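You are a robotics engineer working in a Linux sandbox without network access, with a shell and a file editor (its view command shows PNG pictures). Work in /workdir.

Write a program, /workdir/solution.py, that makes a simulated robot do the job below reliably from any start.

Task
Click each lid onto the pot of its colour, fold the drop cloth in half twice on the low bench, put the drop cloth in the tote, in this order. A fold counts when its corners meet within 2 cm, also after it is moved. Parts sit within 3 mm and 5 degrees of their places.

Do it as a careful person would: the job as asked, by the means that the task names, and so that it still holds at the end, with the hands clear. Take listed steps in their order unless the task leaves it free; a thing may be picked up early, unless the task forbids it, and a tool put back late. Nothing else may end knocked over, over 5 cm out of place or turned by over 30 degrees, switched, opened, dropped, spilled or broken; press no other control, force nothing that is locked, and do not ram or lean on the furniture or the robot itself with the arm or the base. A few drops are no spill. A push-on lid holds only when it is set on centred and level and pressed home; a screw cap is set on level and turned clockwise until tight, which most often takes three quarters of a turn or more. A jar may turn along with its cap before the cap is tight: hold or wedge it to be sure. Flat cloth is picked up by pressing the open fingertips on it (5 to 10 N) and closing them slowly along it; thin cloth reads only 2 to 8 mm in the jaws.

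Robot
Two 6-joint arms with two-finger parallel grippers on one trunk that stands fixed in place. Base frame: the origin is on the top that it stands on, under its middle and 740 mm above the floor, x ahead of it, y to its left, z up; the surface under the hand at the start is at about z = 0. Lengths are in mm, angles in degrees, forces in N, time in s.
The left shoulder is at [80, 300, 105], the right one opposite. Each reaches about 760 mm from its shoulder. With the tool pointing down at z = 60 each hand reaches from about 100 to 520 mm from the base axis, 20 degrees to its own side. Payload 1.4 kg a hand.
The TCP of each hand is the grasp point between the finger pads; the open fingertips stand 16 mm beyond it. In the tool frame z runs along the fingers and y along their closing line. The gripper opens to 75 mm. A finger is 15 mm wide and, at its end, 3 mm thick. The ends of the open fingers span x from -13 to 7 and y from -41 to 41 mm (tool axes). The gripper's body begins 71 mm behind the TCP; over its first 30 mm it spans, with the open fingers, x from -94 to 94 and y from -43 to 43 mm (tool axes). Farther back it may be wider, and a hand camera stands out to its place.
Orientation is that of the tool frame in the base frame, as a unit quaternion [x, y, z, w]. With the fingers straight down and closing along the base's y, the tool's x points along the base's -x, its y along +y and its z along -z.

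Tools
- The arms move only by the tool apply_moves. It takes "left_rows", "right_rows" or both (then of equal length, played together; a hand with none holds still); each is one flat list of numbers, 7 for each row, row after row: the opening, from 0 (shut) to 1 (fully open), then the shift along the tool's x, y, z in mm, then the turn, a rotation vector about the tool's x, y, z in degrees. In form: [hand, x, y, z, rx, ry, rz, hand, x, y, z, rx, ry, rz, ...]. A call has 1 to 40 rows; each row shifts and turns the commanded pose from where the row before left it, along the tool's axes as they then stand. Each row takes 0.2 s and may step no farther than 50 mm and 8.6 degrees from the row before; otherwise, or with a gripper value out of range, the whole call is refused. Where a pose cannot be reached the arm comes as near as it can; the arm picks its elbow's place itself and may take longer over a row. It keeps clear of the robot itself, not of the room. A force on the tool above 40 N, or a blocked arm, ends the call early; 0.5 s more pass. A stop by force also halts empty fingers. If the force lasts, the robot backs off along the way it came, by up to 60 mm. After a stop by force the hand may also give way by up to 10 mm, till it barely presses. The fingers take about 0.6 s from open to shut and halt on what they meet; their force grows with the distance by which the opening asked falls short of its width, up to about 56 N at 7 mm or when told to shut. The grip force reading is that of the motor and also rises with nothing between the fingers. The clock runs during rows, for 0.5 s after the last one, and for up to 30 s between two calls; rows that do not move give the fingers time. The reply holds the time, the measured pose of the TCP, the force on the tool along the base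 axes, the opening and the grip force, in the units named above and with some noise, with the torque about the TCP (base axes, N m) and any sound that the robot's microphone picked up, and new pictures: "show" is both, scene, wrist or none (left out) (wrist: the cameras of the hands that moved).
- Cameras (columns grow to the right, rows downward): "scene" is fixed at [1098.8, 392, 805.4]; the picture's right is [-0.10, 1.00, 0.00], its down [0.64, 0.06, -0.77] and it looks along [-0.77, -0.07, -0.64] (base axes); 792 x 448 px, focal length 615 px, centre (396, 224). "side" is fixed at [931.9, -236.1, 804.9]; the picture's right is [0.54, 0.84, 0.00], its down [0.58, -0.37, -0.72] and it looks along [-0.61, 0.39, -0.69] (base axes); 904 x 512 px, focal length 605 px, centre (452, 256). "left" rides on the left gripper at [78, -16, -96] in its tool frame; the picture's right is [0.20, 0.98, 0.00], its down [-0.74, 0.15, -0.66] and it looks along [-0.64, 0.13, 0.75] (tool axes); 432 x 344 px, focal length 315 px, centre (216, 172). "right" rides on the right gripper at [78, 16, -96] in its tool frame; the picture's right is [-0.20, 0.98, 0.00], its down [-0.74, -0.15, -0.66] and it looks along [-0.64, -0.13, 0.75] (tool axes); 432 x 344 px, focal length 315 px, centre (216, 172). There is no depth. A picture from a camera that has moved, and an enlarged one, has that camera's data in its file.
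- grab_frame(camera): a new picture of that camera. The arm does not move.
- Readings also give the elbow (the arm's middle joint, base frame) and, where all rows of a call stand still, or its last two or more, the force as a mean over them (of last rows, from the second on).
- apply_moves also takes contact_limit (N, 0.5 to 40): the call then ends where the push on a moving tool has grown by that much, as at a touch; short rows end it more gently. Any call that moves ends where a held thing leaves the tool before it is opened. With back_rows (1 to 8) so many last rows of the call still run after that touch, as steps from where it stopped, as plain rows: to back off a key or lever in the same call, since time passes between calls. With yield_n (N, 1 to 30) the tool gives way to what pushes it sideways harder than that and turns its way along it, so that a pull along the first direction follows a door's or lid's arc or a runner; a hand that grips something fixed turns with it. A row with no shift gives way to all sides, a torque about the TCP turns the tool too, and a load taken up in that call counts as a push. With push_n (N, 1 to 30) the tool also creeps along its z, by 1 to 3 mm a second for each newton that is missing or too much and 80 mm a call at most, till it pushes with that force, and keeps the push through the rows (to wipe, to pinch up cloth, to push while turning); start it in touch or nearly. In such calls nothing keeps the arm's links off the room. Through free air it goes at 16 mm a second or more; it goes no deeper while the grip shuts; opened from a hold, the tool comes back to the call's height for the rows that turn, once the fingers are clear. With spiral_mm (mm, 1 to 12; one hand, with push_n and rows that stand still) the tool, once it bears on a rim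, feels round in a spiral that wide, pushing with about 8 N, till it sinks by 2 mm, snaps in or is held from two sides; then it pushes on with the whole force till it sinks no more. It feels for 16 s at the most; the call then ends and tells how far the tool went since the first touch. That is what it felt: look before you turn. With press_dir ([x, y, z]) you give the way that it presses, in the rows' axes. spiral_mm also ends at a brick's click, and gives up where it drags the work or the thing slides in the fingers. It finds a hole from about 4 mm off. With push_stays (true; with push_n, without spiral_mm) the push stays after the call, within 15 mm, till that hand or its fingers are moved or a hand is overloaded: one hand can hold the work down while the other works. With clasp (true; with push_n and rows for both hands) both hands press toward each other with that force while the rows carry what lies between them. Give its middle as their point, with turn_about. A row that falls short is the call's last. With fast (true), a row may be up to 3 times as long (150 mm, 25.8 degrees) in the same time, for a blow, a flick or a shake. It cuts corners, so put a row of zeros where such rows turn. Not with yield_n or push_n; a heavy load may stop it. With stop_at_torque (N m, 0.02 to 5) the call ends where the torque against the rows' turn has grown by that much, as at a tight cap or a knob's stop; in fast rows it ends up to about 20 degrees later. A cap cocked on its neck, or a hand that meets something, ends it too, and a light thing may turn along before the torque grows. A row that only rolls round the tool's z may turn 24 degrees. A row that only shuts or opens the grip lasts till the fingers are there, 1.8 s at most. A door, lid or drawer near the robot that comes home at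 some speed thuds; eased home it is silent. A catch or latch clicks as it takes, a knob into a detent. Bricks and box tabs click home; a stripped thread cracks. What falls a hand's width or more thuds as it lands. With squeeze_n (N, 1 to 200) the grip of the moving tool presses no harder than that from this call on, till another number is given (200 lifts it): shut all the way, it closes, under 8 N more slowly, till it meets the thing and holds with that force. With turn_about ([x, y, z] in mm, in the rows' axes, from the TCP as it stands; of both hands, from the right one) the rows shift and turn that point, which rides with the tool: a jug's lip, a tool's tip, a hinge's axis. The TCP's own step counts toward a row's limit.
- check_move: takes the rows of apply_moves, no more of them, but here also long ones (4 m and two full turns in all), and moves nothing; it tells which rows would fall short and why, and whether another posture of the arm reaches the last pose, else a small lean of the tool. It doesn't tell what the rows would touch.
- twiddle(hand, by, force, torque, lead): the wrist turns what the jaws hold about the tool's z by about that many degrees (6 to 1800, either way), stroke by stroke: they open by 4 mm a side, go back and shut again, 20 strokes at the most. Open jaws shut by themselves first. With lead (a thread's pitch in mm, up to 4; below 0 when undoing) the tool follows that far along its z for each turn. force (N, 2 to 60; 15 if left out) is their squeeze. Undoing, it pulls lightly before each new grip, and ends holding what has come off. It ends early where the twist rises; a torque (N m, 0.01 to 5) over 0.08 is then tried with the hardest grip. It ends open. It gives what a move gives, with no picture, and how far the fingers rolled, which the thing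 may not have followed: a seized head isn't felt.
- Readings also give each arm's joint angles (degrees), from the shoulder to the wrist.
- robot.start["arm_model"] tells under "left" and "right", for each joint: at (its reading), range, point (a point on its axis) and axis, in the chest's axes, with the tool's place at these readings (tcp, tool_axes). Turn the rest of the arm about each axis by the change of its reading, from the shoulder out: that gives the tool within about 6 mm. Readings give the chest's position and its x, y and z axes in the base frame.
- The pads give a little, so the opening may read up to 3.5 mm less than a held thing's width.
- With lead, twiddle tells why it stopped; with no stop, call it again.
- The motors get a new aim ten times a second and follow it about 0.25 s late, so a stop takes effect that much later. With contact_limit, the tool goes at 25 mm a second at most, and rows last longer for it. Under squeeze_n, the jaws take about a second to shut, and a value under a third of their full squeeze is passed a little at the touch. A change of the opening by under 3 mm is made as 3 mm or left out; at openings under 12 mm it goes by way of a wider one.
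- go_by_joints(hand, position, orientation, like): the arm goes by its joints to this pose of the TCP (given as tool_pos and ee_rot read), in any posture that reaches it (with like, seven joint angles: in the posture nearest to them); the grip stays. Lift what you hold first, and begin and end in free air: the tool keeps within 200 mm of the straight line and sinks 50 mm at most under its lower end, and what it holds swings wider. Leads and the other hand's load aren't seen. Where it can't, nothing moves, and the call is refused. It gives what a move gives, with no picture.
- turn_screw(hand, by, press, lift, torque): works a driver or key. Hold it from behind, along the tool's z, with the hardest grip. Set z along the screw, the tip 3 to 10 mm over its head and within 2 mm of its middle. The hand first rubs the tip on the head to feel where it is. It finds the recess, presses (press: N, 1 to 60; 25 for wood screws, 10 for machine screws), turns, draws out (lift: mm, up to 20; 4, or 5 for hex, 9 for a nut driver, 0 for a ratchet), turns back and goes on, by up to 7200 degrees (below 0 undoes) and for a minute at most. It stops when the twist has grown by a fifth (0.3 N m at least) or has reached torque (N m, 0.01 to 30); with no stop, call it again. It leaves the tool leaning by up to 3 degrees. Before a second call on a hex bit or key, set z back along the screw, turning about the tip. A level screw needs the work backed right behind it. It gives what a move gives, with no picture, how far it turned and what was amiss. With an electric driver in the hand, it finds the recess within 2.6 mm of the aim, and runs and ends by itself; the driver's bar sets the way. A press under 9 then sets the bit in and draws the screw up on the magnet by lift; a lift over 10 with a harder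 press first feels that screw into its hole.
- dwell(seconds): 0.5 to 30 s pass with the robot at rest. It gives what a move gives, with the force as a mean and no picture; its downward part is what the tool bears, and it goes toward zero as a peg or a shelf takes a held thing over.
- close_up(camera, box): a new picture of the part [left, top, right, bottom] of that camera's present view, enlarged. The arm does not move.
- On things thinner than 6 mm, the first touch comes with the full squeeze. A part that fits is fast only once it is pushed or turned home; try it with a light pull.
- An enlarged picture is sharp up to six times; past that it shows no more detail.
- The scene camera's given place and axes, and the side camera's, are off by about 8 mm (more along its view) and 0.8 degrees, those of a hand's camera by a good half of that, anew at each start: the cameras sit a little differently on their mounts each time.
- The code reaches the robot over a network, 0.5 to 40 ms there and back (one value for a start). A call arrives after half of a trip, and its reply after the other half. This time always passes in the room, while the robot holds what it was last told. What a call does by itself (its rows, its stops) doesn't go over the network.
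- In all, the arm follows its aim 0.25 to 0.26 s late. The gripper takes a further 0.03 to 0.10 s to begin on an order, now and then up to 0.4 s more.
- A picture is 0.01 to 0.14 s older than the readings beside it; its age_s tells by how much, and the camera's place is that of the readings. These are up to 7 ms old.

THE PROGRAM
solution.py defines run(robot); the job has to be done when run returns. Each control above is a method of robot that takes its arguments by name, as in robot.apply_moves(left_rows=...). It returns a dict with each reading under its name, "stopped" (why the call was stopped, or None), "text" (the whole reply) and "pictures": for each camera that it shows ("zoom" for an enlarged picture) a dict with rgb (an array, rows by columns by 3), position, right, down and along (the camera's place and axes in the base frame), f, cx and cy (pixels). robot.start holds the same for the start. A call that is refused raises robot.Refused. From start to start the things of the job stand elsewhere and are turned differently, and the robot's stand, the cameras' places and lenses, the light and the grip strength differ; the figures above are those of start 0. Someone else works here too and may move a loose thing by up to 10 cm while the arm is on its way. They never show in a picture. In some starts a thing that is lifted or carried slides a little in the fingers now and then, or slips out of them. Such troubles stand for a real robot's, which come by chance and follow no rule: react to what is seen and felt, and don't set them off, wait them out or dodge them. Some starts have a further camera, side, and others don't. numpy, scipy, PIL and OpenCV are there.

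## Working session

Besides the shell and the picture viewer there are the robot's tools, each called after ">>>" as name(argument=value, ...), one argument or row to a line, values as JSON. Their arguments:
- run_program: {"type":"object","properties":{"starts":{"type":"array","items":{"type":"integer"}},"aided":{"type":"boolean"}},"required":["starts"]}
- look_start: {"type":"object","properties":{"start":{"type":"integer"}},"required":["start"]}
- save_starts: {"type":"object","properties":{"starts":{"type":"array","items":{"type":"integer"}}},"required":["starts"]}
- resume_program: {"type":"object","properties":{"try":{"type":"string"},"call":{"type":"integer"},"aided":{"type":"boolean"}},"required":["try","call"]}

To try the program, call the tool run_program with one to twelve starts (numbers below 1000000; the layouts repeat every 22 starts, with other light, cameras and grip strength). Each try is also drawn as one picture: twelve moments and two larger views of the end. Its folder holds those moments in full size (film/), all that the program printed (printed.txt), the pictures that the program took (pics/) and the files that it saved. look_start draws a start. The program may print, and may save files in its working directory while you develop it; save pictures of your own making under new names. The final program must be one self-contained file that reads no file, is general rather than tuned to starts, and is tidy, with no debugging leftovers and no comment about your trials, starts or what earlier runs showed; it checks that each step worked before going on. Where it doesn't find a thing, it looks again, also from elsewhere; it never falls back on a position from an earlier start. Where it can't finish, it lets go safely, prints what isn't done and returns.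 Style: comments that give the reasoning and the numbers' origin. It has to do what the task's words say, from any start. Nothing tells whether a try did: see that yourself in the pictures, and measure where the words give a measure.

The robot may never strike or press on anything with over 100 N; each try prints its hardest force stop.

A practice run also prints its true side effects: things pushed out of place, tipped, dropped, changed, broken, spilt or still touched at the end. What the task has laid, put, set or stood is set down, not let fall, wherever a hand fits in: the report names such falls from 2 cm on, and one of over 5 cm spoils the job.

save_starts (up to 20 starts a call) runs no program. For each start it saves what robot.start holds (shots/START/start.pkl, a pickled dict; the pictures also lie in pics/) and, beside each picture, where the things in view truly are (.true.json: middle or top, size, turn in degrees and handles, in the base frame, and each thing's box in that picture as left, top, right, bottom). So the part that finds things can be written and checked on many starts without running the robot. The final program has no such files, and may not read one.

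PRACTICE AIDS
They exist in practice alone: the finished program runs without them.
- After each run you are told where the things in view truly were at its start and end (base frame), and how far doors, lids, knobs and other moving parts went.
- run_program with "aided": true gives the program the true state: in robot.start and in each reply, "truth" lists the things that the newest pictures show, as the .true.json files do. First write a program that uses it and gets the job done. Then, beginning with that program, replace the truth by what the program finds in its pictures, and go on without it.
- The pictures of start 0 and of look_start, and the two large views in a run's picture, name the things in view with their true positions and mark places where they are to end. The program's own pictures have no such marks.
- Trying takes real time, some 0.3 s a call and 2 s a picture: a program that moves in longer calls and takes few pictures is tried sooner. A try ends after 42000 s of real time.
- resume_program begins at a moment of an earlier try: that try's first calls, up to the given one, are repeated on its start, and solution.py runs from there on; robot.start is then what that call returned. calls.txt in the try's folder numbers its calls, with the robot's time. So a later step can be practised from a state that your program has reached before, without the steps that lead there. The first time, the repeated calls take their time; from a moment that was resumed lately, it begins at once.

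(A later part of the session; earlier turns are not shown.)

View /workdir/view/a.png

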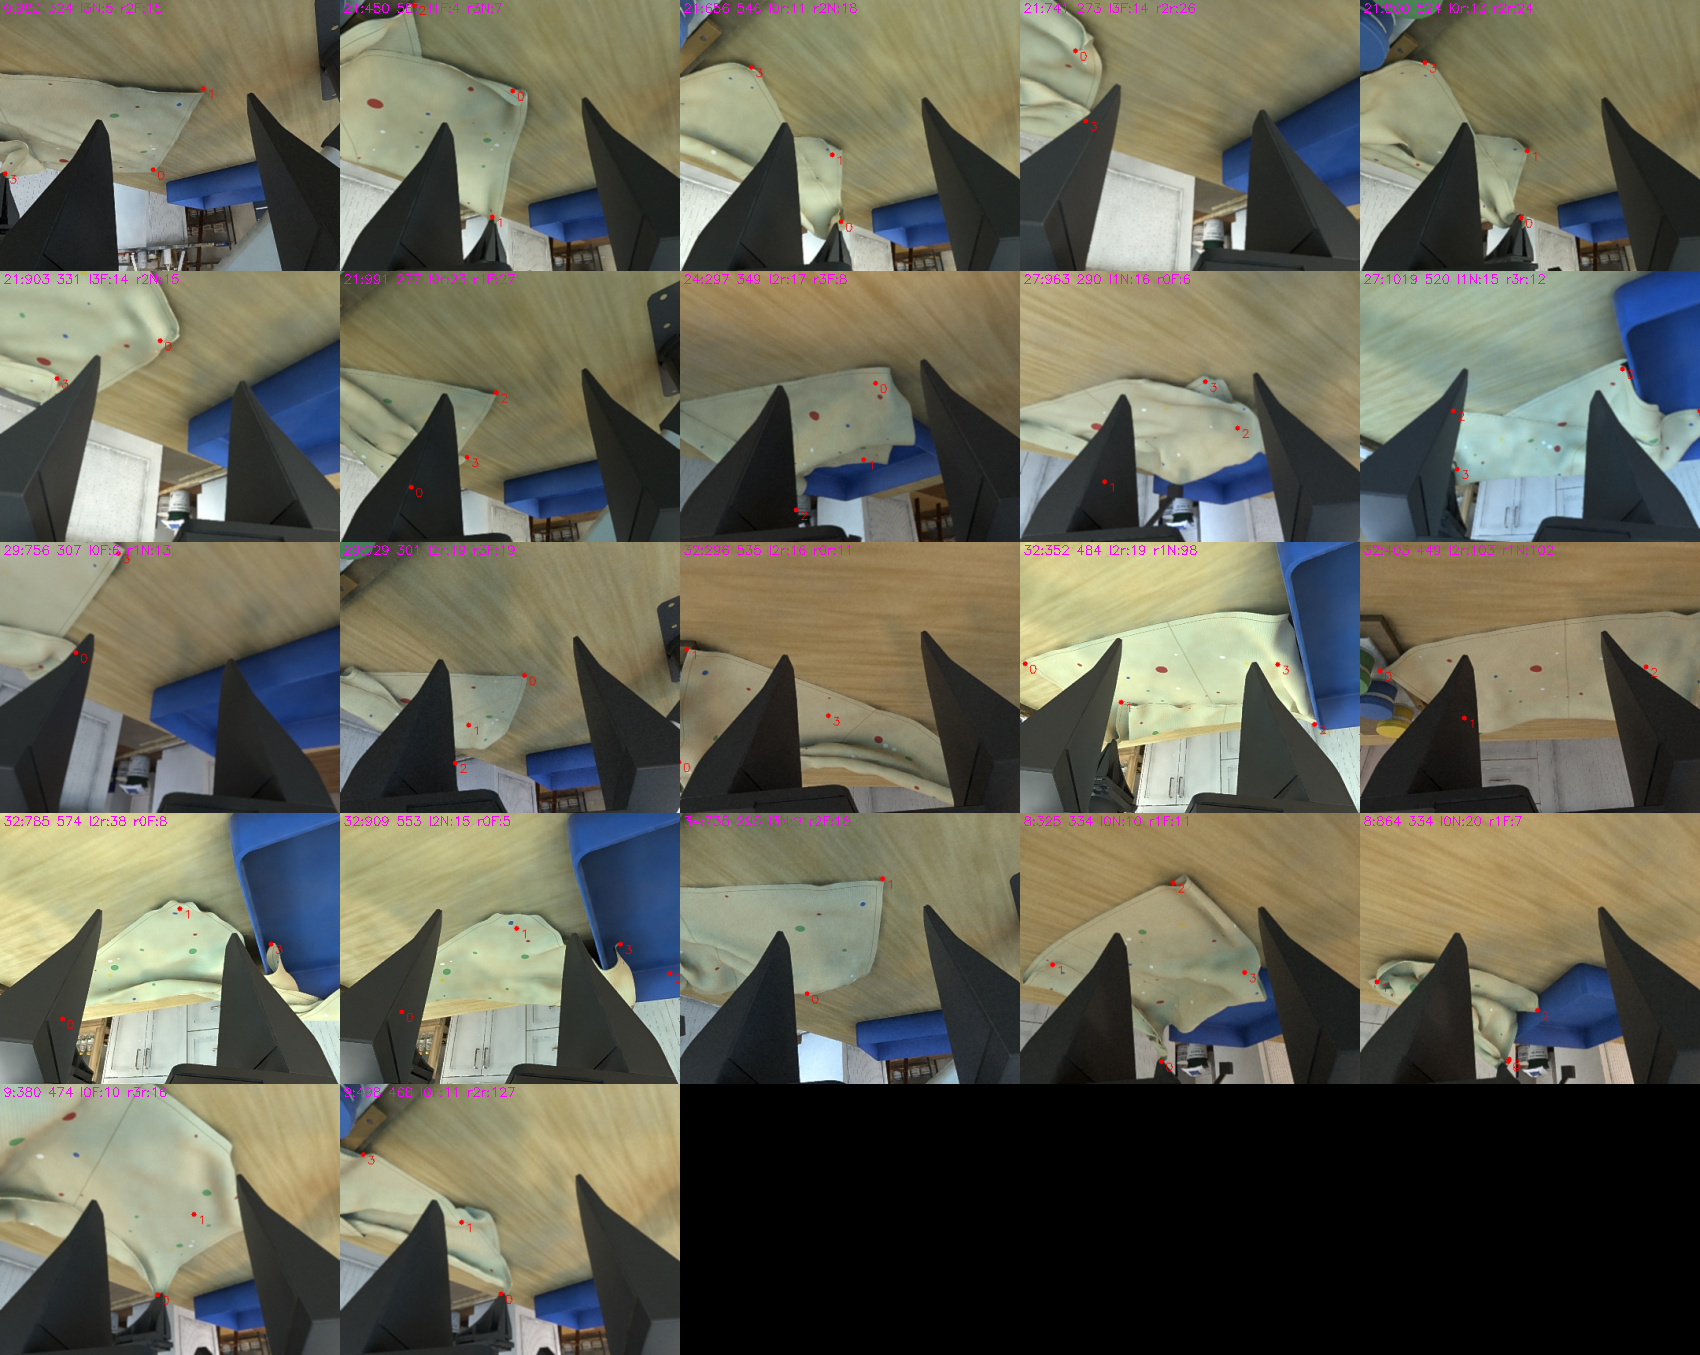

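```bash
cd /workdir; for a in "0 973 995" "21 981 1003" "29 746 768" "29 919 940" "34 725 748" "21 893 915" "32 899 927"; do set -- $a; echo "== $1"; awk -F: -v a=$2 -v b=$3 '$1>=a && $1<=b' runs/104_start$1/notes.txt | grep -v "L2 L3\|## span" | cut -c1-230 | grep -v "carry" ; done
```

```text
== 0
973: frame [270.  206.4   0. ] -40.00 cost 23.52
978: ## flaps t=1596 [[473, 514, 1], [221, 264, 6], [499, 20, 124], [532, 205, 58]] sides [355 388 199 319] [('l', 3, 9, 1.8, 'N'), ('r', 2, 13, 1.5, 'F')]
983: corners right [250.8 222.4   0. ] [Corner([226.7 278.9] in 2 angle 86 straight 1.00 hems [-0.6  3. ])]
983: no approach Corner([226.7 278.9] in 2 angle 86 straight 1.00 hems [-0.6  3. ]) the cloth lies out of the right hand's reach
986: corners right [376.3 208.6   0. ] []
989: corners right [199.3 122.1   0. ] [Corner([225.4 281.1] in 2 angle 84 straight 1.00 hems [1.9 3. ])]
989: no approach Corner([225.4 281.1] in 2 angle 84 straight 1.00 hems [1.9 3. ]) the cloth lies out of the right hand's reach
992: corners right [233.2 302.5   0. ] [Corner([225.3 278.9] in 0 angle 88 straight 1.00 hems [2.2 3. ])]
995: corners right [181.    6.9   0. ] []
995: TROUBLE no corner of the cloth lies flat 
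== 21
981: frame [270.  177.7   0. ] -40.00 cost 18.02
986: ## flaps t=1723 [[523, 286, 77], [487, 30, 142], [295, 237, 5], [473, 386, 1]] sides [266 313 232 135] [('l', 0, 22, 2.9, 'r'), ('r', 1, 26, 1.9, 'F')]
991: corners right [250.8 193.8   0. ] [Corner([301. 245.] in -10 angle 98 straight 0.93 hems [2.7 2.8])]
991: no approach Corner([301. 245.] in -10 angle 98 straight 0.93 hems [2.7 2.8]) the cloth lies out of the right hand's reach
994: corners right [376.3 179.9   0. ] [Corner([297.2 245.8] in -9 angle 101 straight 0.89 hems [3.  2.6])]
997: corners right [199.3  93.4   0. ] []
1000: corners right [233.2 273.9   0. ] [Corner([300.8 243.9] in -10 angle 97 straight 0.71 hems [2.7 3. ])]
1003: corners right [181.  -21.7   0. ] []
1003: TROUBLE no corner of the cloth lies flat 
== 29
746: frame [350. 464.   0.] -10.00 cost 6.16
751: ## flaps t=1178 [[538, 422, 51], [527, 129, 54], [412, 147, 1], [303, 381, 1]] sides [293 127 258 243] [('l', 0, 8, 1.4, 'F'), ('r', 1, 12, 2.3, 'N')]
756: corners left [325.4 468.3   0. ] [Corner([297.  384.4] in -46 angle 101 straight 0.07 hems [0. 3.])]
759: corners left [416.6 381.1   0. ] []
762: corners left [369.1 572.3   0. ] []
765: corners left [252.7 430.4   0. ] [Corner([298.3 383.7] in -44 angle 107 straight 0.64 hems [2.2 1. ])]
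768: corners left [445.6 660.4   0. ] []
768: TROUBLE no corner of the cloth lies flat 
== 29
919: frame [270. 124.   0.] -20.00 cost 10.99
924: ## flaps t=1475 [[284, 234, 1], [475, 324, 1], [515, 328, 73], [525, 34, 122]] sides [211  82 298 335] [('l', 2, 19, 2.9, 'r'), ('r', 3, 17, 1.6, 'F')]
929: corners right [246.5 132.5   0. ] [Corner([280.2 237. ] in 8 angle 90 straight 0.96 hems [1.5 2.8])]
932: close [Corner([270.3 245.6] in 3 angle 92 straight 0.79 hems [3.  2.3])]
932: pinch right Corner([270.3 245.6] in 3 angle 92 straight 0.79 hems [3.  2.3]) yaw -252.00 lean 45.00
935: pressed [-0.9 -0.5  4.4] [0.2, -3.5, 9.0] level -1.50
937: shut [285.5 250.3   8.5] 0.00 31.40
939:    ! 1497.90 None ['right hand out of reach, approached as far as the arm can: row 3 (row 3: the arm would meet the other arm; short by 22.0 mm and 1.0 degrees)']
940: TROUBLE the cloth was not carried through: out of reach 
== 34
725: frame [270.  94.   0.] -40.00 cost 6.18
730: ## flaps t=1218 [[483, 280, 1], [207, 114, 5], [491, -79, 121], [594, 31, 60]] sides [322 362 162 278] [('l', 3, 7, 1.9, 'N'), ('r', 2, 14, 1.7, 'F')]
735: corners right [250.8 110.1   0. ] [Corner([208.2 119. ] in 10 angle 94 straight 1.00 hems [3. 3.])]
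738: close [Blunt([208.1 118. ] in 19 angle 90 straight 0.75 hems [3. 3.])]
738: pinch right Blunt([208.1 118. ] in 19 angle 90 straight 0.75 hems [3. 3.]) yaw -269.65 lean 40.00
742: pressed [-0.5  0.2  1.9] [0.4, -2.3, 10.7] level -2.03
744: shut [221.4 125.4   4.8] 1.70 56.70
745:   # shut right tip [15.   2.7  3.9] o 1.70 {1: [12, -6, 15]}
745: landed [-62.8 -21.5] True
746:    ! 1243.20 None ['right hand out of reach, approached as far as the arm can: row 5 (row 5: the arm would meet the other arm; short by 12.0 mm and 5.0 degrees)', 'the left forearm leant on something, up to 11 N']
747:    ! 1244.00 None ['the right forearm leant on something, up to 5 N']
748:    ! 1244.70 None ['the left forearm leant on something, up to 4 N']
748: TROUBLE the cloth was not carried through: out of reach 
== 21
893: frame [390.  417.7   0. ] -20.00 cost 6.74
898: ## flaps t=1572 [[355, 408, 18], [254, 119, 23], [520, 46, 133], [532, 358, 63]] sides [306 296 319 189] [('l', 3, 14, 1.5, 'F'), ('r', 2, 19, 1.5, 'N')]
903: corners left [366.5 426.3   0. ] []
906: corners left [441.2 324.6   0. ] []
909: corners left [427.6 521.1   0. ] []
912: corners left [288.3 401.5   0. ] []
915: corners left [518.2 594.5   0. ] []
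915: TROUBLE no corner of the cloth lies flat 
== 32
899: frame [410.   30.9   0. ] -10.00 cost 8.42
904: ## flaps t=1575 [[492, -231, 70], [444, 28, 5], [630, 241, 120], [517, 132, 5]] sides [271 305 194 369] [('l', 2, 8, 3.5, 'N'), ('r', 0, 2, 1.5, 'F')]
909: corners left [385.4  35.2   0. ] [Corner([504.6  74.5] in -128 angle 94 straight 0.79 hems [3. 0.])]
912: close []
915: corners left [476.6 -51.9   0. ] [Corner([494.9  78.9] in -122 angle 92 straight 0.93 hems [3. 0.])]
918: corners left [429.1 139.2   0. ] []
921: corners left [312.7  -2.7   0. ] [Blunt([413.6  35.7] in -31 angle 92 straight 0.75 hems [2.1 2.3])]
924: close []
924: stack 0.42 Corner([389.8  44. ] in -31 angle 90 straight 0.00 hems [1.2 1. ]) expected [413.6  35.7   1. ]
927: corners left [505.6 227.3   0. ] []
927: TROUBLE no corner of the cloth lies flat 
```

```bash
cd /workdir; ls runs/104_start34; for r in runs/10[34]_*; do echo "== $r"; tail -n 4 $r/printed.txt | cut -c1-300; done | head -70; grep -h "leant\|struck\|bump" runs/10[2-8]*/notes.txt | sed 's/.*\[//' | cut -c1-140 | sort | uniq -c | sort -rn | head -20
```

```text
calls.txt
film
film.png
kept.pkl
lids.pkl
nipped.pkl
notes.txt
pics
printed.txt
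replies.pkl
short.pkl
solution.py
== runs/103_start0
                           ~~~~~~~~~~~^^^^^^^^^^^^^^^^^^
  File "solution.py", line 484, in follow
    raise Trouble(f"the {arm.name} arm cannot reach")
<run_path>.Trouble: the right arm cannot reach
== runs/103_start1
saved nipped after own call 435
saved short after own call 702
saved short after own call 947
limit
== runs/103_start14
saved nipped after own call 619
saved once after own call 704
saved twice after own call 796
limit
== runs/103_start15
saved lids after own call 188
saved short after own call 979
saved nipped after own call 1027
limit
== runs/103_start16
[]
saved lids after own call 165
== runs/103_start17
== runs/103_start20
== runs/103_start21
saved once after own call 648
saved short after own call 946
saved nipped after own call 1014
limit
== runs/103_start3
saved short after own call 397
saved nipped after own call 449
saved once after own call 507
limit
== runs/103_start6
saved nipped after own call 830
saved once after own call 882
saved twice after own call 979
saved in after own call 1025
== runs/103_start8
== runs/103_start9
saved short after own call 674
saved short after own call 824
saved short after own call 974
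limit
== runs/104_start0
saved short after own call 539
saved nipped after own call 594
saved once after own call 679
limit
== runs/104_start17
saved short after own call 584
saved nipped after own call 686
saved once after own call 753
limit
== runs/104_start20
saved short after own call 870
saved nipped after own call 929
saved once after own call 996
limit
== runs/104_start21
[]
saved lids after own call 180
saved short after own call 360
limit
== runs/104_start24
saved once after own call 566
saved short after own call 993
saved nipped after own call 1044
      2 'the right forearm leant on something, up to 5 N']
      1 'the left forearm leant on something, up to 7 N']
      1 'the left forearm leant on something, up to 4 N']
      1 'the left forearm leant on something, up to 15 N']
      1 'the left forearm leant on something, up to 12 N']
      1 'right hand out of reach, approached as far as the arm can: row 5 (row 5: the arm would meet the other arm; short by 12.0 mm and 5.0 degrees
      1 'left hand out of reach, approached as far as the arm can: row 3 (row 3: the arm would meet the other arm; short by 25.0 mm and 5.0 degrees)
```

```bash
cd /workdir; grep -B3 "leant" runs/10[2-8]*/notes.txt | grep -v "104_start34" | cut -c1-260 | sed 's/runs\///; s/notes.txt//' | head -30; grep -n "def park" -A32 src/*.py | cut -d- -f3- | cut -c1-150; grep -n "def gap_between" -A14 src/*.py | cut -d- -f3- | cut -c1-150; grep -h "carry" runs/10[34]*/notes.txt | sed 's/.*gap \([-0-9.]*\).*/\1/' | awk '{n++; if($1<10)a++; if($1<0)b++; if($1<-10)c++} END{print n,a,b,c}'
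```

```text
104_start0/-829: ## trouble t=1315 [[184, 250, 14], [278, 215, 151], [250, 228, 275], [174, 218, 90]] sides [169 127 200  83] [('r', 2, 133, 3.3, 'r')]
104_start0/-829:   ## L2 L3 L4 [[-30, 15, 76], [-33, -61, 261], [-51, -86, 137]] MAX 270 top 429.00 tip [  18. -222.  164.] outline [[-43, -138, 145], [0, -153, 139], [46, 14, 95], [-30, 15, 76]]
104_start0/-829: carry {'right': array([270. , 226.4,  50. ])} gap -18.70 clear [20]
104_start0/:830:    ! 1318.80 None ['the left forearm leant on something, up to 15 N']
--
104_start0/-912: frame [310.  226.4   0. ] -15.00 cost 3.86
104_start0/-913: carry {'right': array([242.4, 244.5, 570. ])} gap 43.06 clear [49]
104_start0/-914: shake right [43, 109]
104_start0/:915:    ! 1482.50 None ['the left forearm leant on something, up to 12 N']
--
--
--
src/d_survey.py:199:    def park(self, points, arms=None):
        """Draws the arms in, out of the fixed cameras' way to these points."""
        for arm in arms or self.arms:
            yaws, postures = grid(np.arange(0, 121, 15) * arm.side, np.arange(3))
            bends = np.array([[-32, 12, -10], [-12, -8, -10], [15, -20, -10]])[postures]
            q = arm.true_angles(np.c_[yaws, bends, 0 * yaws, 0 * yaws] * DEG)
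            q = np.vstack([arm.q, q[self.is_free(arm, q)]])
            cost = self.blocked(arm, q, points) + 0.012 * norm(q - arm.q)
            cost += (arm.forward(q)[0][:, 2] < 135) | (q[:, 0] * arm.side < -5 * DEG)
            for k in np.argsort(cost)[:12]:
                if k == 0:
                    break
                path = self.route(arm, q[k])
                if path is not None and self.follow({arm: path}, 260):
                    break

    # -- calibration ----------------------------------------------------------

    def refit(self, rounds=3):
        unknowns = {u: None for s in self.sightings for u in (*s.shot.twists, *s.body.twists)}
        if unknowns:
            adjust(self.sightings, list(unknowns), rounds)

    def align(self, shot, reach, others=()):
        """Lays a new picture on the known things, from up to so many mm off. Gives the
        sightings that fit, and leaves the shot's own pose there."""
        own = shot.play if isinstance(shot, HandShot) else shot.errors
        give, before = own.give, own.value.copy()
        if isinstance(shot, HandShot):
            own.give = np.full(6, max(reach / 25, 0.3) * DEG)
        if reach > 14:
            scale = min(shot.mm_per_pixel(body.place) for body in self.bodies)
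            adjust(rough_shift(shot, self.bodies, min(reach / scale, 75)), [own])
src/b_motion.py:75:    def gap_between(self, arm, q, q_other=None):
        """The least gap between this arm at q and the other one."""
        other = self.other(arm)
        a, ra = arm.bulk(np.nan_to_num(q))
        b, rb = other.bulk(other.q if q_other is None else np.nan_to_num(q_other))
        outer = np.flatnonzero((ra > 8) | (ra < 2))  # the fingers' middles add nothing here
        gaps = [(norm(a[..., [k], :] - b[..., outer, :]) - rb[outer]).min(-1) - ra[k] for k in outer]
        return np.min(gaps, 0) - 30  # the robot refuses to bring its arms nearer

    def is_free(self, arm, q, gap=15.0, **options):
        q = np.asarray(q)
        free = np.atleast_1d(arm.room_in_joints(q) > 2.5 * DEG)
        q = np.atleast_2d(q)
        if free.any():
            free[free] = self.clearance(arm, q[free], **options) > gap
4375 26 13 7
```

```bash
cd /workdir; cat > /tmp/e.py <<'EOF'
from sub import *
sub('d_survey.py','''        """Draws the arms in, out of the fixed cameras' way to these points."""''','''        """Draws the arms in, out of the fixed cameras' way to these points, and aside if the
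        other arm has cloth to swing."""''')
sub('d_survey.py','''            cost += (arm.forward(q)[0][:, 2] < 135) | (q[:, 0] * arm.side < -5 * DEG)
''','''            cost += (arm.forward(q)[0][:, 2] < 135) | (q[:, 0] * arm.side < -5 * DEG)
            cost += bool(self.other(arm).hold) * (q[:, 0] * arm.side < 38 * DEG)
''')
sub('f_hands.py','''            paths = {arm: self.tip_path(arm, through([arm.tip, *stops], max(4, 48 // len(stops))),
                                        (wishes or {}).get(arm)) for arm, stops in ways.items()}
''','''            paths = self.paths_for(ways, wishes)
''')
sub('f_hands.py','''    def carry(self, ways''','''    def paths_for(self, ways, wishes):
        return {arm: self.tip_path(arm, through([arm.tip, *stops], max(4, 48 // len(stops))),
                                   (wishes or {}).get(arm, arm.wish)) for arm, stops in ways.items()}

    def carry(self, ways''')
sub('f_hands.py','''    def tip_path(self, arm, tips, wish=None):''','''    def tip_path(self, arm, tips, wish):''')
sub('f_hands.py','''        old, arm.wish = arm.wish, arm.wish if wish is None else wish
        lows = pose_line((UP, old), (UP, arm.wish), len(tips) + 1)[1][1:]''','''        lows = pose_line((UP, arm.wish), (UP, wish), len(tips) + 1)[1][1:]''')
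sub('f_hands.py','''            if self.follow(paths, speed, rest, ease):
                return
''','''            for arm, wish in (wishes or {}).items():
                arm.wish = wish
            if self.follow(paths, speed, rest, ease):
                return
''')
between('h_spread.py','''        self.carry({arm: [arm.tip + 60 * UP * (arm.tip[2] < 400)''','''        self.shake(along(0.0))
        span =''','''        wishes = {arm: tool_axes(heading(goal - arm.base)) for arm, goal in goals.items()}
        # If the far hand has taken its corner from under the near arm, one goes aside first.
        for leader in (None, near, far):
            ways = {arm: [arm.tip + 60 * UP * (arm.tip[2] < 400)
                          + (goal - arm.tip) * ([0.6, 0.6, 0.12] if arm is leader else 0.12), goal]
                    for arm, goal in goals.items()}
            if self.gap_between(far, *self.paths_for(ways, wishes).values()).min() > 5:
                break
        self.carry(ways, wishes, speed=200, rest=1)
''')
EOF
PYTHONPATH=. python3 /tmp/e.py; grep -n "tip_path" src/*.py | cut -c1-120; grep -n "self.hold\b" src/a_core.py src/b_motion.py | head -3; cat exp/lab_nip.py | head -14 | cut -c1-260
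cat > exp/m_match.py <<'EOF'
_lo=Folder.lower_onto
def lo(s,lower,layers,shift=0.0):
    if layers==5: shift=shift+turn(2,lower[s.near].inward)@V(14,16,0)
    return _lo(s,lower,layers,shift)
Folder.lower_onto=lo
_ms=Folder.match_stack
Folder.match_stack=lambda s,arm,stack,sure:_ms(s,arm,stack,False)
def main2(robot):
    m=setup(robot);f=m.plan_fold();f.origin=f(15)
    lower=m.double_over(f,WIDTH,m.strain_of_both_folds)
    print(m.stow(m.fold_again(m.match_corners(lower))))
EOF
python3 build.py exp/util.py; cd dev; timeout 550 python3 mock.py 103_start3 2>&1 | tail -12 | cut -c1-200; cd ..; (cat exp/lab_nip.py exp/lab_two.py exp/m_match.py; echo "PATIENCE=100;PERM=[3,2,1,0];main=main2") | sh mk.sh; python3 -c "import solution"
```

```text
src/f_hands.py:146:    def tip_path(self, arm, tips, wish):
src/f_hands.py:166:        return {arm: self.tip_path(arm, through([arm.tip, *stops], max(4, 48 // len(stops))),
src/a_core.py:190:        self.hold = None  # how it holds the cloth
def setup(robot,run='085_start19',name='short'):
    m=load(robot,run,Stower,name);m.take(robot.start)
    m.cloth=[]
    for a in m.arms:
        a.wound=np.zeros(6);a.push=np.zeros(3)
        if a.hold: a.hold.time=0
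    return m
def put(m):
    frame=m.plan_fold();frame.origin=frame(15)
    lower=m.double_over(frame,WIDTH,m.strain_at_edge,both_ways=True)
    f,width=m.frame_of(lower)
    m.carry_edge(f,width,m.span_of(width),[(130,80),(145,30)],speed=130)
    m.let_go(m.arms,45)
    return frame,lower
103_start3 [] clock 1179 cpu 75
```

>>> resume_program(
  try="085_start19",
  call=216,
  aided=true,
)

```text
start 19: the program crashed; ended at 555 s after 109 calls; force stops 0; side effects: drop cloth is still touched; picture: runs/109_start19/film.png
truly, at the start (base frame, mm): pot lid middle [409.0, -248.0, 19.0], turned 120.0 degrees; pot lid middle [485.0, -239.0, 19.0], turned 90.0 degrees; pot lid middle [245.0, -239.0, 19.0], turned 90.0 degrees; pot lid middle [320.0, -264.0, 19.0], turned -15.0 degrees; drop cloth middle [352.0, 167.0, 27.0], its own corners [[292.0, 277.0, 1.0], [335.0, 172.0, 1.0], [292.0, 75.0, 1.0], [402.0, 119.0, 53.0]], 15% lying open; low bench top [200.0, 180.0, 0.0], turned 90.0 degrees; tote top [400.0, 551.0, 4.0], turned 109.0 degrees; paint pot board middle [365.0, -185.0, 9.0], turned 90.0 degrees; paint pot strip middle [365.0, -149.0, 33.0], turned 90.0 degrees; tote middle [400.0, 551.0, 30.0], turned 109.0 degrees
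truly, at the end (base frame, mm): pot lid middle [409.0, -248.0, 19.0], turned 120.0 degrees; pot lid middle [485.0, -239.0, 19.0], turned 90.0 degrees; pot lid middle [245.0, -239.0, 19.0], turned 90.0 degrees; pot lid middle [320.0, -264.0, 19.0], turned -15.0 degrees; drop cloth middle [400.0, 147.0, 2.0], its own corners [[369.0, 356.0, 8.0], [242.0, 48.0, 18.0], [220.0, 37.0, 1.0], [377.0, 352.0, 1.0]], 51% lying open; low bench top [200.0, 180.0, 0.0], turned 90.0 degrees; tote top [400.0, 551.0, 4.0], turned 109.0 degrees; paint pot strip middle [365.0, -149.0, 33.0], turned 90.0 degrees; tote middle [400.0, 551.0, 30.0], turned 109.0 degrees; paint pot board middle [365.0, -185.0, 9.0], turned 90.0 degrees
Traceback (most recent call last):
  File "solution.py", line 3660, in run
    main(robot if type(robot).__name__ == 'Replay' else Recorder(robot))
    ~~~~^^^^^^^^^^^^^^^^^^^^^^^^^^^^^^^^^^^^^^^^^^^^^^^^^^^^^^^^^^^^^^^^
  File "solution.py", line 3788, in main2
    print(m.stow(m.fold_again(m.match_corners(lower))))
                              ~~~~~~~~~~~~~~~^^^^^^^
  File "solution.py", line 3272, in match_corners
    lower = self.lay_again(stacks)
  File "solution.py", line 3227, in lay_again
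    self.take_stack(arm, stacks[arm], skim(frame.side, stacks[arm]), spread=15, both_ways=True,
    ~~~~~~~~~~~~~~~^^^^^^^^^^^^^^^^^^^^^^^^^^^^^^^^^^^^^^^^^^^^^^^^^^^^^^^^^^^^^^^^^^^^^^^^^^^^
  File "solution.py", line 3074, in take_stack
    raise Trouble("a corner of the cloth is not to be had")
<run_path>.Trouble: a corner of the cloth is not to be had
```

```bash
cd /workdir; grep -v "carry\|L2 L3" runs/109_start19/notes.txt | cut -c1-210; cd dev; python3 hv.py 5 340 109_start19:24-109
```

```text
0:    ! 377.20 None ['taken']
0: frame [230.   38.1   0. ] -25.00 cost 23.37
3: ## hang t=384 [[290, 375, 508], [167, 83, 499], [217, 61, 14], [333, 388, 32]] sides [316 488 347 478] [('l', 0, 20, 1.5, 'F'), ('r', 1, 16, 1.5, 'F')]
4: look back right 15.71 0.70 150 10 -35
6: look back left 34.30 0.00 60 10 45
6: fit 15.68 5 [216.2  48.2   0. ] [4.5 3.2 0. ] -28.20
8: ## half t=392 [[611, 221, 252], [480, -50, 242], [226, 35, 1], [390, 350, 1]] sides [301 360 355 358] [('l', 0, 18, 1.5, 'F'), ('r', 1, 16, 1.5, 'F')]
11: stack 0.85 Corner([393.4 357.3] in -78 angle 90 straight 0.00 hems [3. 3.]) expected [381.6 356.6   1. ]
11: lower left [381.6 356.6   1. ] Corner([393.4 357.3] in -78 angle 90 straight 0.00 hems [3. 3.])
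12: stack 0.78 Corner([218.9  40.5] in 19 angle 90 straight 0.00 hems [3. 3.]) expected [216.2  48.2   1. ]
12: lower right [216.2  48.2   1. ] Corner([218.9  40.5] in 19 angle 90 straight 0.00 hems [3. 3.])
14: stack 0.77 Corner([394.1 357.3] in -77 angle 90 straight 0.00 hems [3. 3.]) expected [388.8 353.1   1. ]
14: lower left [388.8 353.1   1. ] Corner([394.1 357.3] in -77 angle 90 straight 0.00 hems [3. 3.])
15: stack 0.89 Corner([219.2  41.3] in 19 angle 90 straight 0.00 hems [3. 3.]) expected [223.4  44.7   1. ]
15: lower right [223.4  44.7   1. ] Corner([219.2  41.3] in 19 angle 90 straight 0.00 hems [3. 3.])
17: stack 0.84 Corner([396.2 357.6] in -79 angle 90 straight 0.00 hems [3. 3.]) expected [389.3 353.5   1. ]
17: lower left [389.3 353.5   1. ] Corner([396.2 357.6] in -79 angle 90 straight 0.00 hems [3. 3.])
18: stack 0.85 Corner([219.6  40.7] in 20 angle 90 straight 0.00 hems [3. 3.]) expected [224.   45.1   1. ]
18: lower right [224.   45.1   1. ] Corner([219.6  40.7] in 20 angle 90 straight 0.00 hems [3. 3.])
18: strain 12.41 planned 6.93
20: stack 0.71 Corner([392.9 358.3] in -75 angle 90 straight 0.00 hems [2.9 1.2]) expected [396.2 357.6   1. ]
21: stack 0.82 Corner([220.2  41.1] in 19 angle 90 straight 0.00 hems [3.  2.5]) expected [219.6  40.7   1. ]
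21: drawn along [array([-1.2, -3.2,  0. ]), array([0.8, 0.3, 0. ])]
24: placed left [-0.7 -0.1  1.3] yaw off 5.23 inset [24. -3.  0.] lower Corner([392.9 358.3] in -75 angle 90 straight 0.00 hems [2.9 1.2])
25:   # placed left tip [23.8 -3.6  8.3] o 1.50 {0: [26, 1, 26], 3: [4, -7, 0]}
28: placed right [2.6 2.2 1. ] yaw off 0.66 inset [24.   0.9  0. ] lower Corner([220.2  41.1] in 19 angle 90 straight 0.00 hems [3.  2.5])
29:   # placed right tip [27.1  2.1  8.1] o 1.50 {1: [29, 0, 21], 2: [4, -6, 0]}
30:    ! 424.70 None ["right hand out of reach, approached as far as the arm can: row 1 (row 1: the arm can't take that pose from this posture; short by 0.0 mm and 3.0 degre"]
37: pat left [16.2 -1.4 -2.1] [0.3, 0.2, 5.9]
39: pat right [17.5 -1.   4.2] [2.2, 1.0, 7.5]
43: stack 0.64 Corner([383.9 362.5] in -75 angle 90 straight 0.00 hems [3. 3.]) expected [392.9 358.3   1. ]
43:   # over [-6.5 -7.6  0. ] left tip [ 8.9 -2.  48. ] o 45.50 {0: [0, -14, 6], 3: [3, -6, 0]}
46: stack 0.69 Corner([379.  357.6] in -71 angle 90 straight 0.00 hems [3. 3.]) expected [383.9 362.5   1. ]
47: stack 0.83 Corner([380.7 358.4] in -72 angle 90 straight 0.00 hems [3. 3.]) expected [379.  357.6   1. ]
47: top fit 0.98 [98.5 98.5]
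47:   # measured [-3.2 -2.5  0. ] left tip [-0.1 -2.6 83.6] o 75.10 {0: [3, -3, 6], 3: [6, 6, 0]}
47: gap left 10.98 under [[5.0, 5.0, 0.0]]
48: stack 0.90 Corner([215.   44.2] in 19 angle 90 straight 0.00 hems [3.  2.7]) expected [220.2  41.1   1. ]
48:   # over [-3.9  4.7  0. ] right tip [ 8.4  0.8 42.5] o 44.40 {1: [4, 4, 4], 2: [1, -4, 0]}
51: stack 0.84 Corner([219.4  40.9] in 19 angle 90 straight 0.00 hems [3.  2.7]) expected [215.   44.2   1. ]
52: stack 0.90 Corner([217.9  41. ] in 19 angle 90 straight 0.00 hems [3.  2.7]) expected [219.4  40.9   1. ]
52: top fit 0.98 [72.5 97.8 97.8]
52:   # measured [3.9 4.6 0. ] right tip [-13.5   8.   80.7] o 74.40 {1: [7, 3, 4], 2: [3, -4, 0]}
52: gap right 6.99 under [[2.0, -2.0, 0.0]]
54: ## patted t=455 [[379, 355, 7], [223, 46, 5], [222, 38, 1], [388, 354, 1]] sides [346   9 356  10] []
57: stack 0.90 Corner([214.4  45.5] in 19 angle 90 straight 0.00 hems [3.  2.6]) expected [217.9  41.    1. ]
57: pinch right Corner([214.4  45.5] in 19 angle 90 straight 0.00 hems [3.  2.6]) yaw -250.52 lean 10.00
60: pressed [-0.6 -0.5  2.5] [0.6, 0.2, 6.4] level 3.57
63: shut [234.4  55.8   6.2] 1.90 59.00
64:   # shut right tip [22.2  3.3  5.3] o 1.90 {1: [25, -7, 17], 2: [-1, -10, 0]}
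67: stack 0.87 Corner([380.4 357.9] in -72 angle 90 straight 0.00 hems [3. 3.]) expected [380.7 358.4   1. ]
67: pinch left Corner([380.4 357.9] in -72 angle 90 straight 0.00 hems [3. 3.]) yaw 17.51 lean 10.00
70: pressed [-4.3  1.4 -3.4] [-0.1, 0.8, 3.5] level 3.91
73: shut [378.2 340.6   0.2] 0.00 14.80
78: stack 0.88 Corner([374.7 357.6] in -71 angle 90 straight 0.00 hems [3. 3.]) expected [380.4 357.9   1. ]
78: pinch left Corner([374.7 357.6] in -71 angle 90 straight 0.00 hems [3. 3.]) yaw 17.86 lean 10.00
81: pressed [-1.9 -1.3 -4.8] [-0.3, 0.1, 2.8] level 0.63
84: shut [376.3 338.2   0.6] 0.00 23.90
89: stack 0.88 Corner([372.3 361. ] in -70 angle 90 straight 0.00 hems [3. 3.]) expected [374.7 357.6   1. ]
89: pinch left Corner([372.3 361. ] in -70 angle 90 straight 0.00 hems [3. 3.]) yaw 18.95 lean 10.00
93: pressed [-2.5  0.5 -3.6] [0.5, -0.4, 0.8] level -1.75
96: shut [372.5 342.4   0.2] 0.00 30.00
101: stack 0.88 Corner([369.7 362.2] in -70 angle 90 straight 0.00 hems [3. 3.]) expected [372.3 361.    1. ]
101: pinch left Corner([369.7 362.2] in -70 angle 90 straight 0.00 hems [3. 3.]) yaw 20.09 lean 10.00
104: pressed [-5.4 -0.4 -5.2] [-0.1, -0.8, 2.2] level -4.56
107: shut [375.1 343.6   1.8] 0.00 44.80
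14
```

View /workdir/view/a.png

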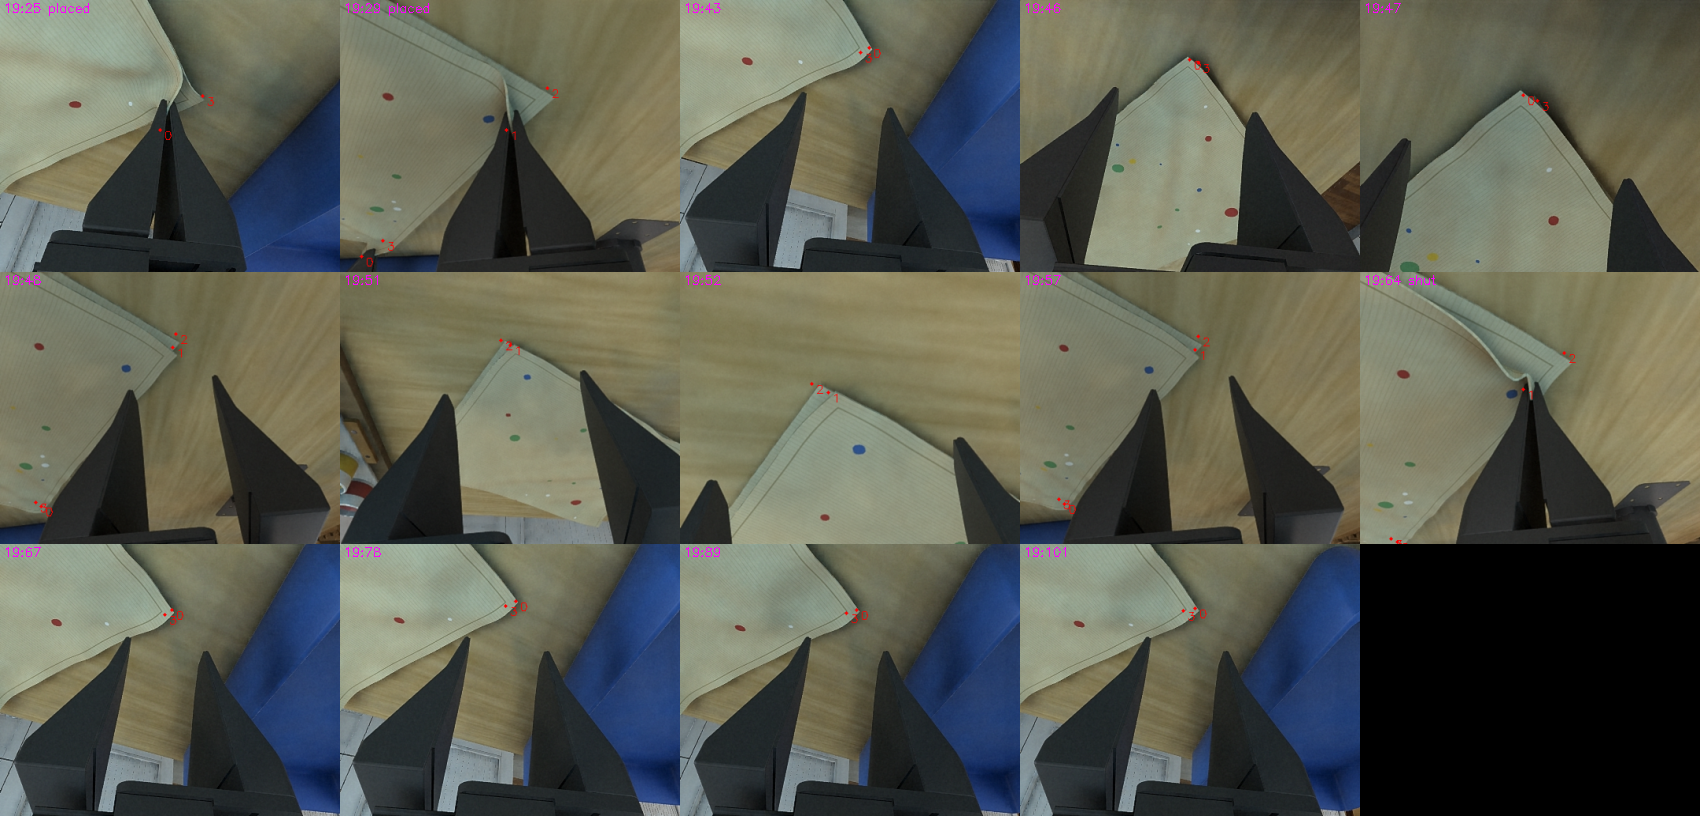

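```bash
cd /workdir; cat > exp/m_skim.py <<'EOF'
def tr(m,arm,tag):
    keep(m,m.hand_shot(arm),tag);return truth_corners(m)
def one(m,arm,stack,tilt,inset,force,sweep):
    p=replace(skim(m.near.side,stack,tilt*DEG),inset=inset,force=force,sweep=sweep,held=17+inset/2)
    c,tool=m.approach_stack(arm,stack,p,spread=15,both_ways=True);R=turn(2,c.inward)
    t0=truth_corners(m);ks=np.flatnonzero(norm(t0-c.place)<70);ks=ks[np.argsort([k in (0,1) for k in ks])]
    f=lambda t:(((t[ks]-c.place)@R).round().astype(int).tolist(),((arm.tip-c.place)@R).round().astype(int).tolist(),round(m.reply[arm.name+'_force'][2]))
    r=[f(t0)[0]]
    m.press_on(arm,p.place(c),p.tilted(tool,c),force);r.append(f(tr(m,arm,'press')))
    if sweep: m.sweep_finger(arm,sweep*along(c.inward));r.append(f(tr(m,arm,'swept')))
    o=m.shut_on_cloth(arm,force,np.zeros(3));r.append(f(tr(m,arm,'shut')))
    note('SKIM',arm.name,(tilt,inset,force,sweep),'o',o,*r)
    if o>0.6:
        arm.hold=Hold(arm,c,p,0);m.carry({arm:[arm.tip+25*UP+15*along(c.inward)]},speed=80)
        c=m.chart_below(arm,c,80,8).stack(c,25) or c
        c=m.lower_onto({arm:c},2)[arm];m.let_go([arm],45);m.pat({arm:c})
    else: m.let_go([arm],45)
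    t=tr(m,arm,'after');E=c.edges;top=(t[ks[-1]]@E.T-(t[ks]@E.T).min(0))@E
    c.top=top
    return c
def main2(robot):
    m=setup(robot);f=m.plan_fold();f.origin=f(15)
    lower=m.double_over(f,WIDTH,m.strain_of_both_folds)
    lower=m.lower_onto(lower,2);m.let_go(m.arms,45);m.pat(lower);CLOSE[0]=False
    for a in m.arms: lower[a].top=np.zeros(3)
    for arm,P in ((m.near,((2,8,4,30),(-3,8,4,30),(-3,14,4,30),(0,14,4,30),(-3,14,7,30),(0,14,7,30),(-3,14,6,0),(0,14,6,15),(3,14,7,30))),(m.far,((-3,14,4,30),(-3,14,7,30),(0,14,7,30),(-3,14,6,0)))):
        for p in P:
            try: lower[arm]=one(m,arm,lower[arm],*p)
            except Trouble as t: note('SKIM trouble',t)
EOF
(cat exp/lab_nip.py exp/lab_two.py exp/m_skim.py; echo "PATIENCE=100;PERM=[3,2,1,0];main=main2") | sh mk.sh; python3 -c "import solution"
```

```text
(no output)
```

>>> resume_program(
  try="085_start19",
  call=216,
  aided=true,
)

```text
start 19: the program ran to its end; ended at 943 s after 412 calls; force stops 0; side effects: none; picture: runs/110_start19/film.png
truly, at the start (base frame, mm): pot lid middle [409.0, -248.0, 19.0], turned 120.0 degrees; pot lid middle [485.0, -239.0, 19.0], turned 90.0 degrees; pot lid middle [245.0, -239.0, 19.0], turned 90.0 degrees; pot lid middle [320.0, -264.0, 19.0], turned -15.0 degrees; drop cloth middle [352.0, 167.0, 27.0], its own corners [[292.0, 277.0, 1.0], [335.0, 172.0, 1.0], [292.0, 75.0, 1.0], [402.0, 119.0, 53.0]], 15% lying open; low bench top [200.0, 180.0, 0.0], turned 90.0 degrees; tote top [400.0, 551.0, 4.0], turned 109.0 degrees; paint pot board middle [365.0, -185.0, 9.0], turned 90.0 degrees; paint pot strip middle [365.0, -149.0, 33.0], turned 90.0 degrees; tote middle [400.0, 551.0, 30.0], turned 109.0 degrees
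truly, at the end (base frame, mm): pot lid middle [409.0, -248.0, 19.0], turned 120.0 degrees; pot lid middle [485.0, -239.0, 19.0], turned 90.0 degrees; pot lid middle [245.0, -239.0, 19.0], turned 90.0 degrees; pot lid middle [320.0, -264.0, 19.0], turned -15.0 degrees; drop cloth middle [366.0, 174.0, 3.0], its own corners [[317.0, 382.0, 4.0], [192.0, 66.0, 12.0], [189.0, 66.0, 1.0], [360.0, 368.0, 1.0]], 52% lying open; low bench top [200.0, 180.0, 0.0], turned 90.0 degrees; tote top [398.0, 559.0, 4.0], turned 108.0 degrees; tote middle [398.0, 559.0, 30.0], turned 108.0 degrees; paint pot strip middle [365.0, -149.0, 33.0], turned 90.0 degrees; paint pot board middle [365.0, -185.0, 9.0], turned 90.0 degrees
```

```bash
cd /workdir; grep "SKIM" runs/110_start19/notes.txt | cut -c1-260 | tr -d ' '; cd dev; python3 ks.py 110 "(press|swept|shut) H" 6 280
```

```text
56:SKIMleft(2,8,4,30)o1.90[[8,2,0],[4,-7,5]]([[8,1,0],[4,-8,2]],[7,-5,-2],3)([[8,-1,0],[22,-7,11]],[22,-5,-2],1)([[10,0,0],[26,-7,13]],[23,-3,-1],-2)
85:SKIMleft(-3,8,4,30)o1.50[[13,-4,0],[7,-4,3]]([[13,-4,0],[7,-4,4]],[7,-2,-1],4)([[9,-7,0],[19,-6,9]],[18,-3,-1],3)([[10,-5,0],[25,-1,14]],[21,-3,0],0)
114:SKIMleft(-3,14,4,30)o0.00[[15,-1,0],[6,-7,7]]([[14,-2,0],[5,-9,3]],[13,-2,-1],3)([[12,-4,0],[2,-10,0]],[26,-4,-1],2)([[8,-3,0],[-2,-10,1]],[27,-4,-1],0)
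129:SKIMleft(0,14,4,30)o1.90[[16,-3,0],[6,-9,4]]([[17,-4,0],[6,-10,2]],[15,-4,-2],3)([[16,-1,0],[19,-17,0]],[25,-4,-1],1)([[15,1,0],[27,-17,1]],[25,-3,0],-1)
158:SKIMleft(-3,14,7,30)o1.90[[20,5,0],[8,-6,0]]([[19,3,-1],[8,-7,6]],[14,-3,-1],7)([[20,1,0],[26,-8,1]],[27,-3,-1],4)([[23,0,0],[31,-7,1]],[27,-2,0],-1)
186:SKIMleft(0,14,7,30)o1.90[[15,-8,0],[6,-4,1]]([[15,-8,0],[6,-5,1]],[16,-4,-2],8)([[15,-7,0],[29,-9,1]],[29,-4,-2],7)([[18,-6,0],[33,-9,1]],[30,-4,-2],2)
214:SKIMleft(-3,14,6,0)o1.50[[17,1,0],[5,-9,0]]([[17,1,0],[5,-9,2]],[13,-3,0],3)([[10,3,0],[16,-6,0]],[13,-2,0],1)
243:SKIMleft(0,14,6,15)o1.90[[14,-9,0],[7,-5,3]]([[14,-10,0],[7,-6,1]],[15,-3,-2],6)([[11,-12,0],[13,-5,1]],[20,-1,-2],4)([[10,-10,0],[27,-2,2]],[22,1,1],0)
272:SKIMleft(3,14,7,30)o2.20[[10,5,0],[-3,-3,7]]([[10,5,0],[0,-6,12]],[15,-1,-2],8)([[30,4,0],[18,-18,19]],[27,-4,-2],5)([[37,4,4],[22,-23,21]],[30,-5,2],1)
303:SKIMright(-3,14,4,30)o1.10[[12,-19,0],[20,5,5]]([[13,-18,0],[19,5,4]],[16,1,6],6)([[7,-19,0],[23,4,10]],[25,3,5],4)([[8,-19,0],[27,4,11]],[26,3,6],1)
333:SKIMright(-3,14,7,30)o1.50[[8,-13,0],[14,0,8]]([[10,-10,0],[16,3,6]],[23,9,5],10)([[7,-10,0],[36,2,2]],[32,9,5],7)([[9,-7,0],[34,2,2]],[32,9,6],3)
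364:SKIMright(0,14,7,30)o2.20[[10,-14,1],[12,-4,9]]([[10,-13,0],[12,-4,9]],[22,7,4],10)([[6,-15,0],[34,6,17]],[33,6,4],7)([[6,-16,0],[37,7,18]],[36,6,6],0)
394:SKIMright(-3,14,6,0)o0.70[[13,-10,0],[10,-10,11]]([[15,-9,0],[13,-8,11]],[13,2,6],9)([[10,-8,0],[20,-10,3]],[18,4,6],3)
37
```

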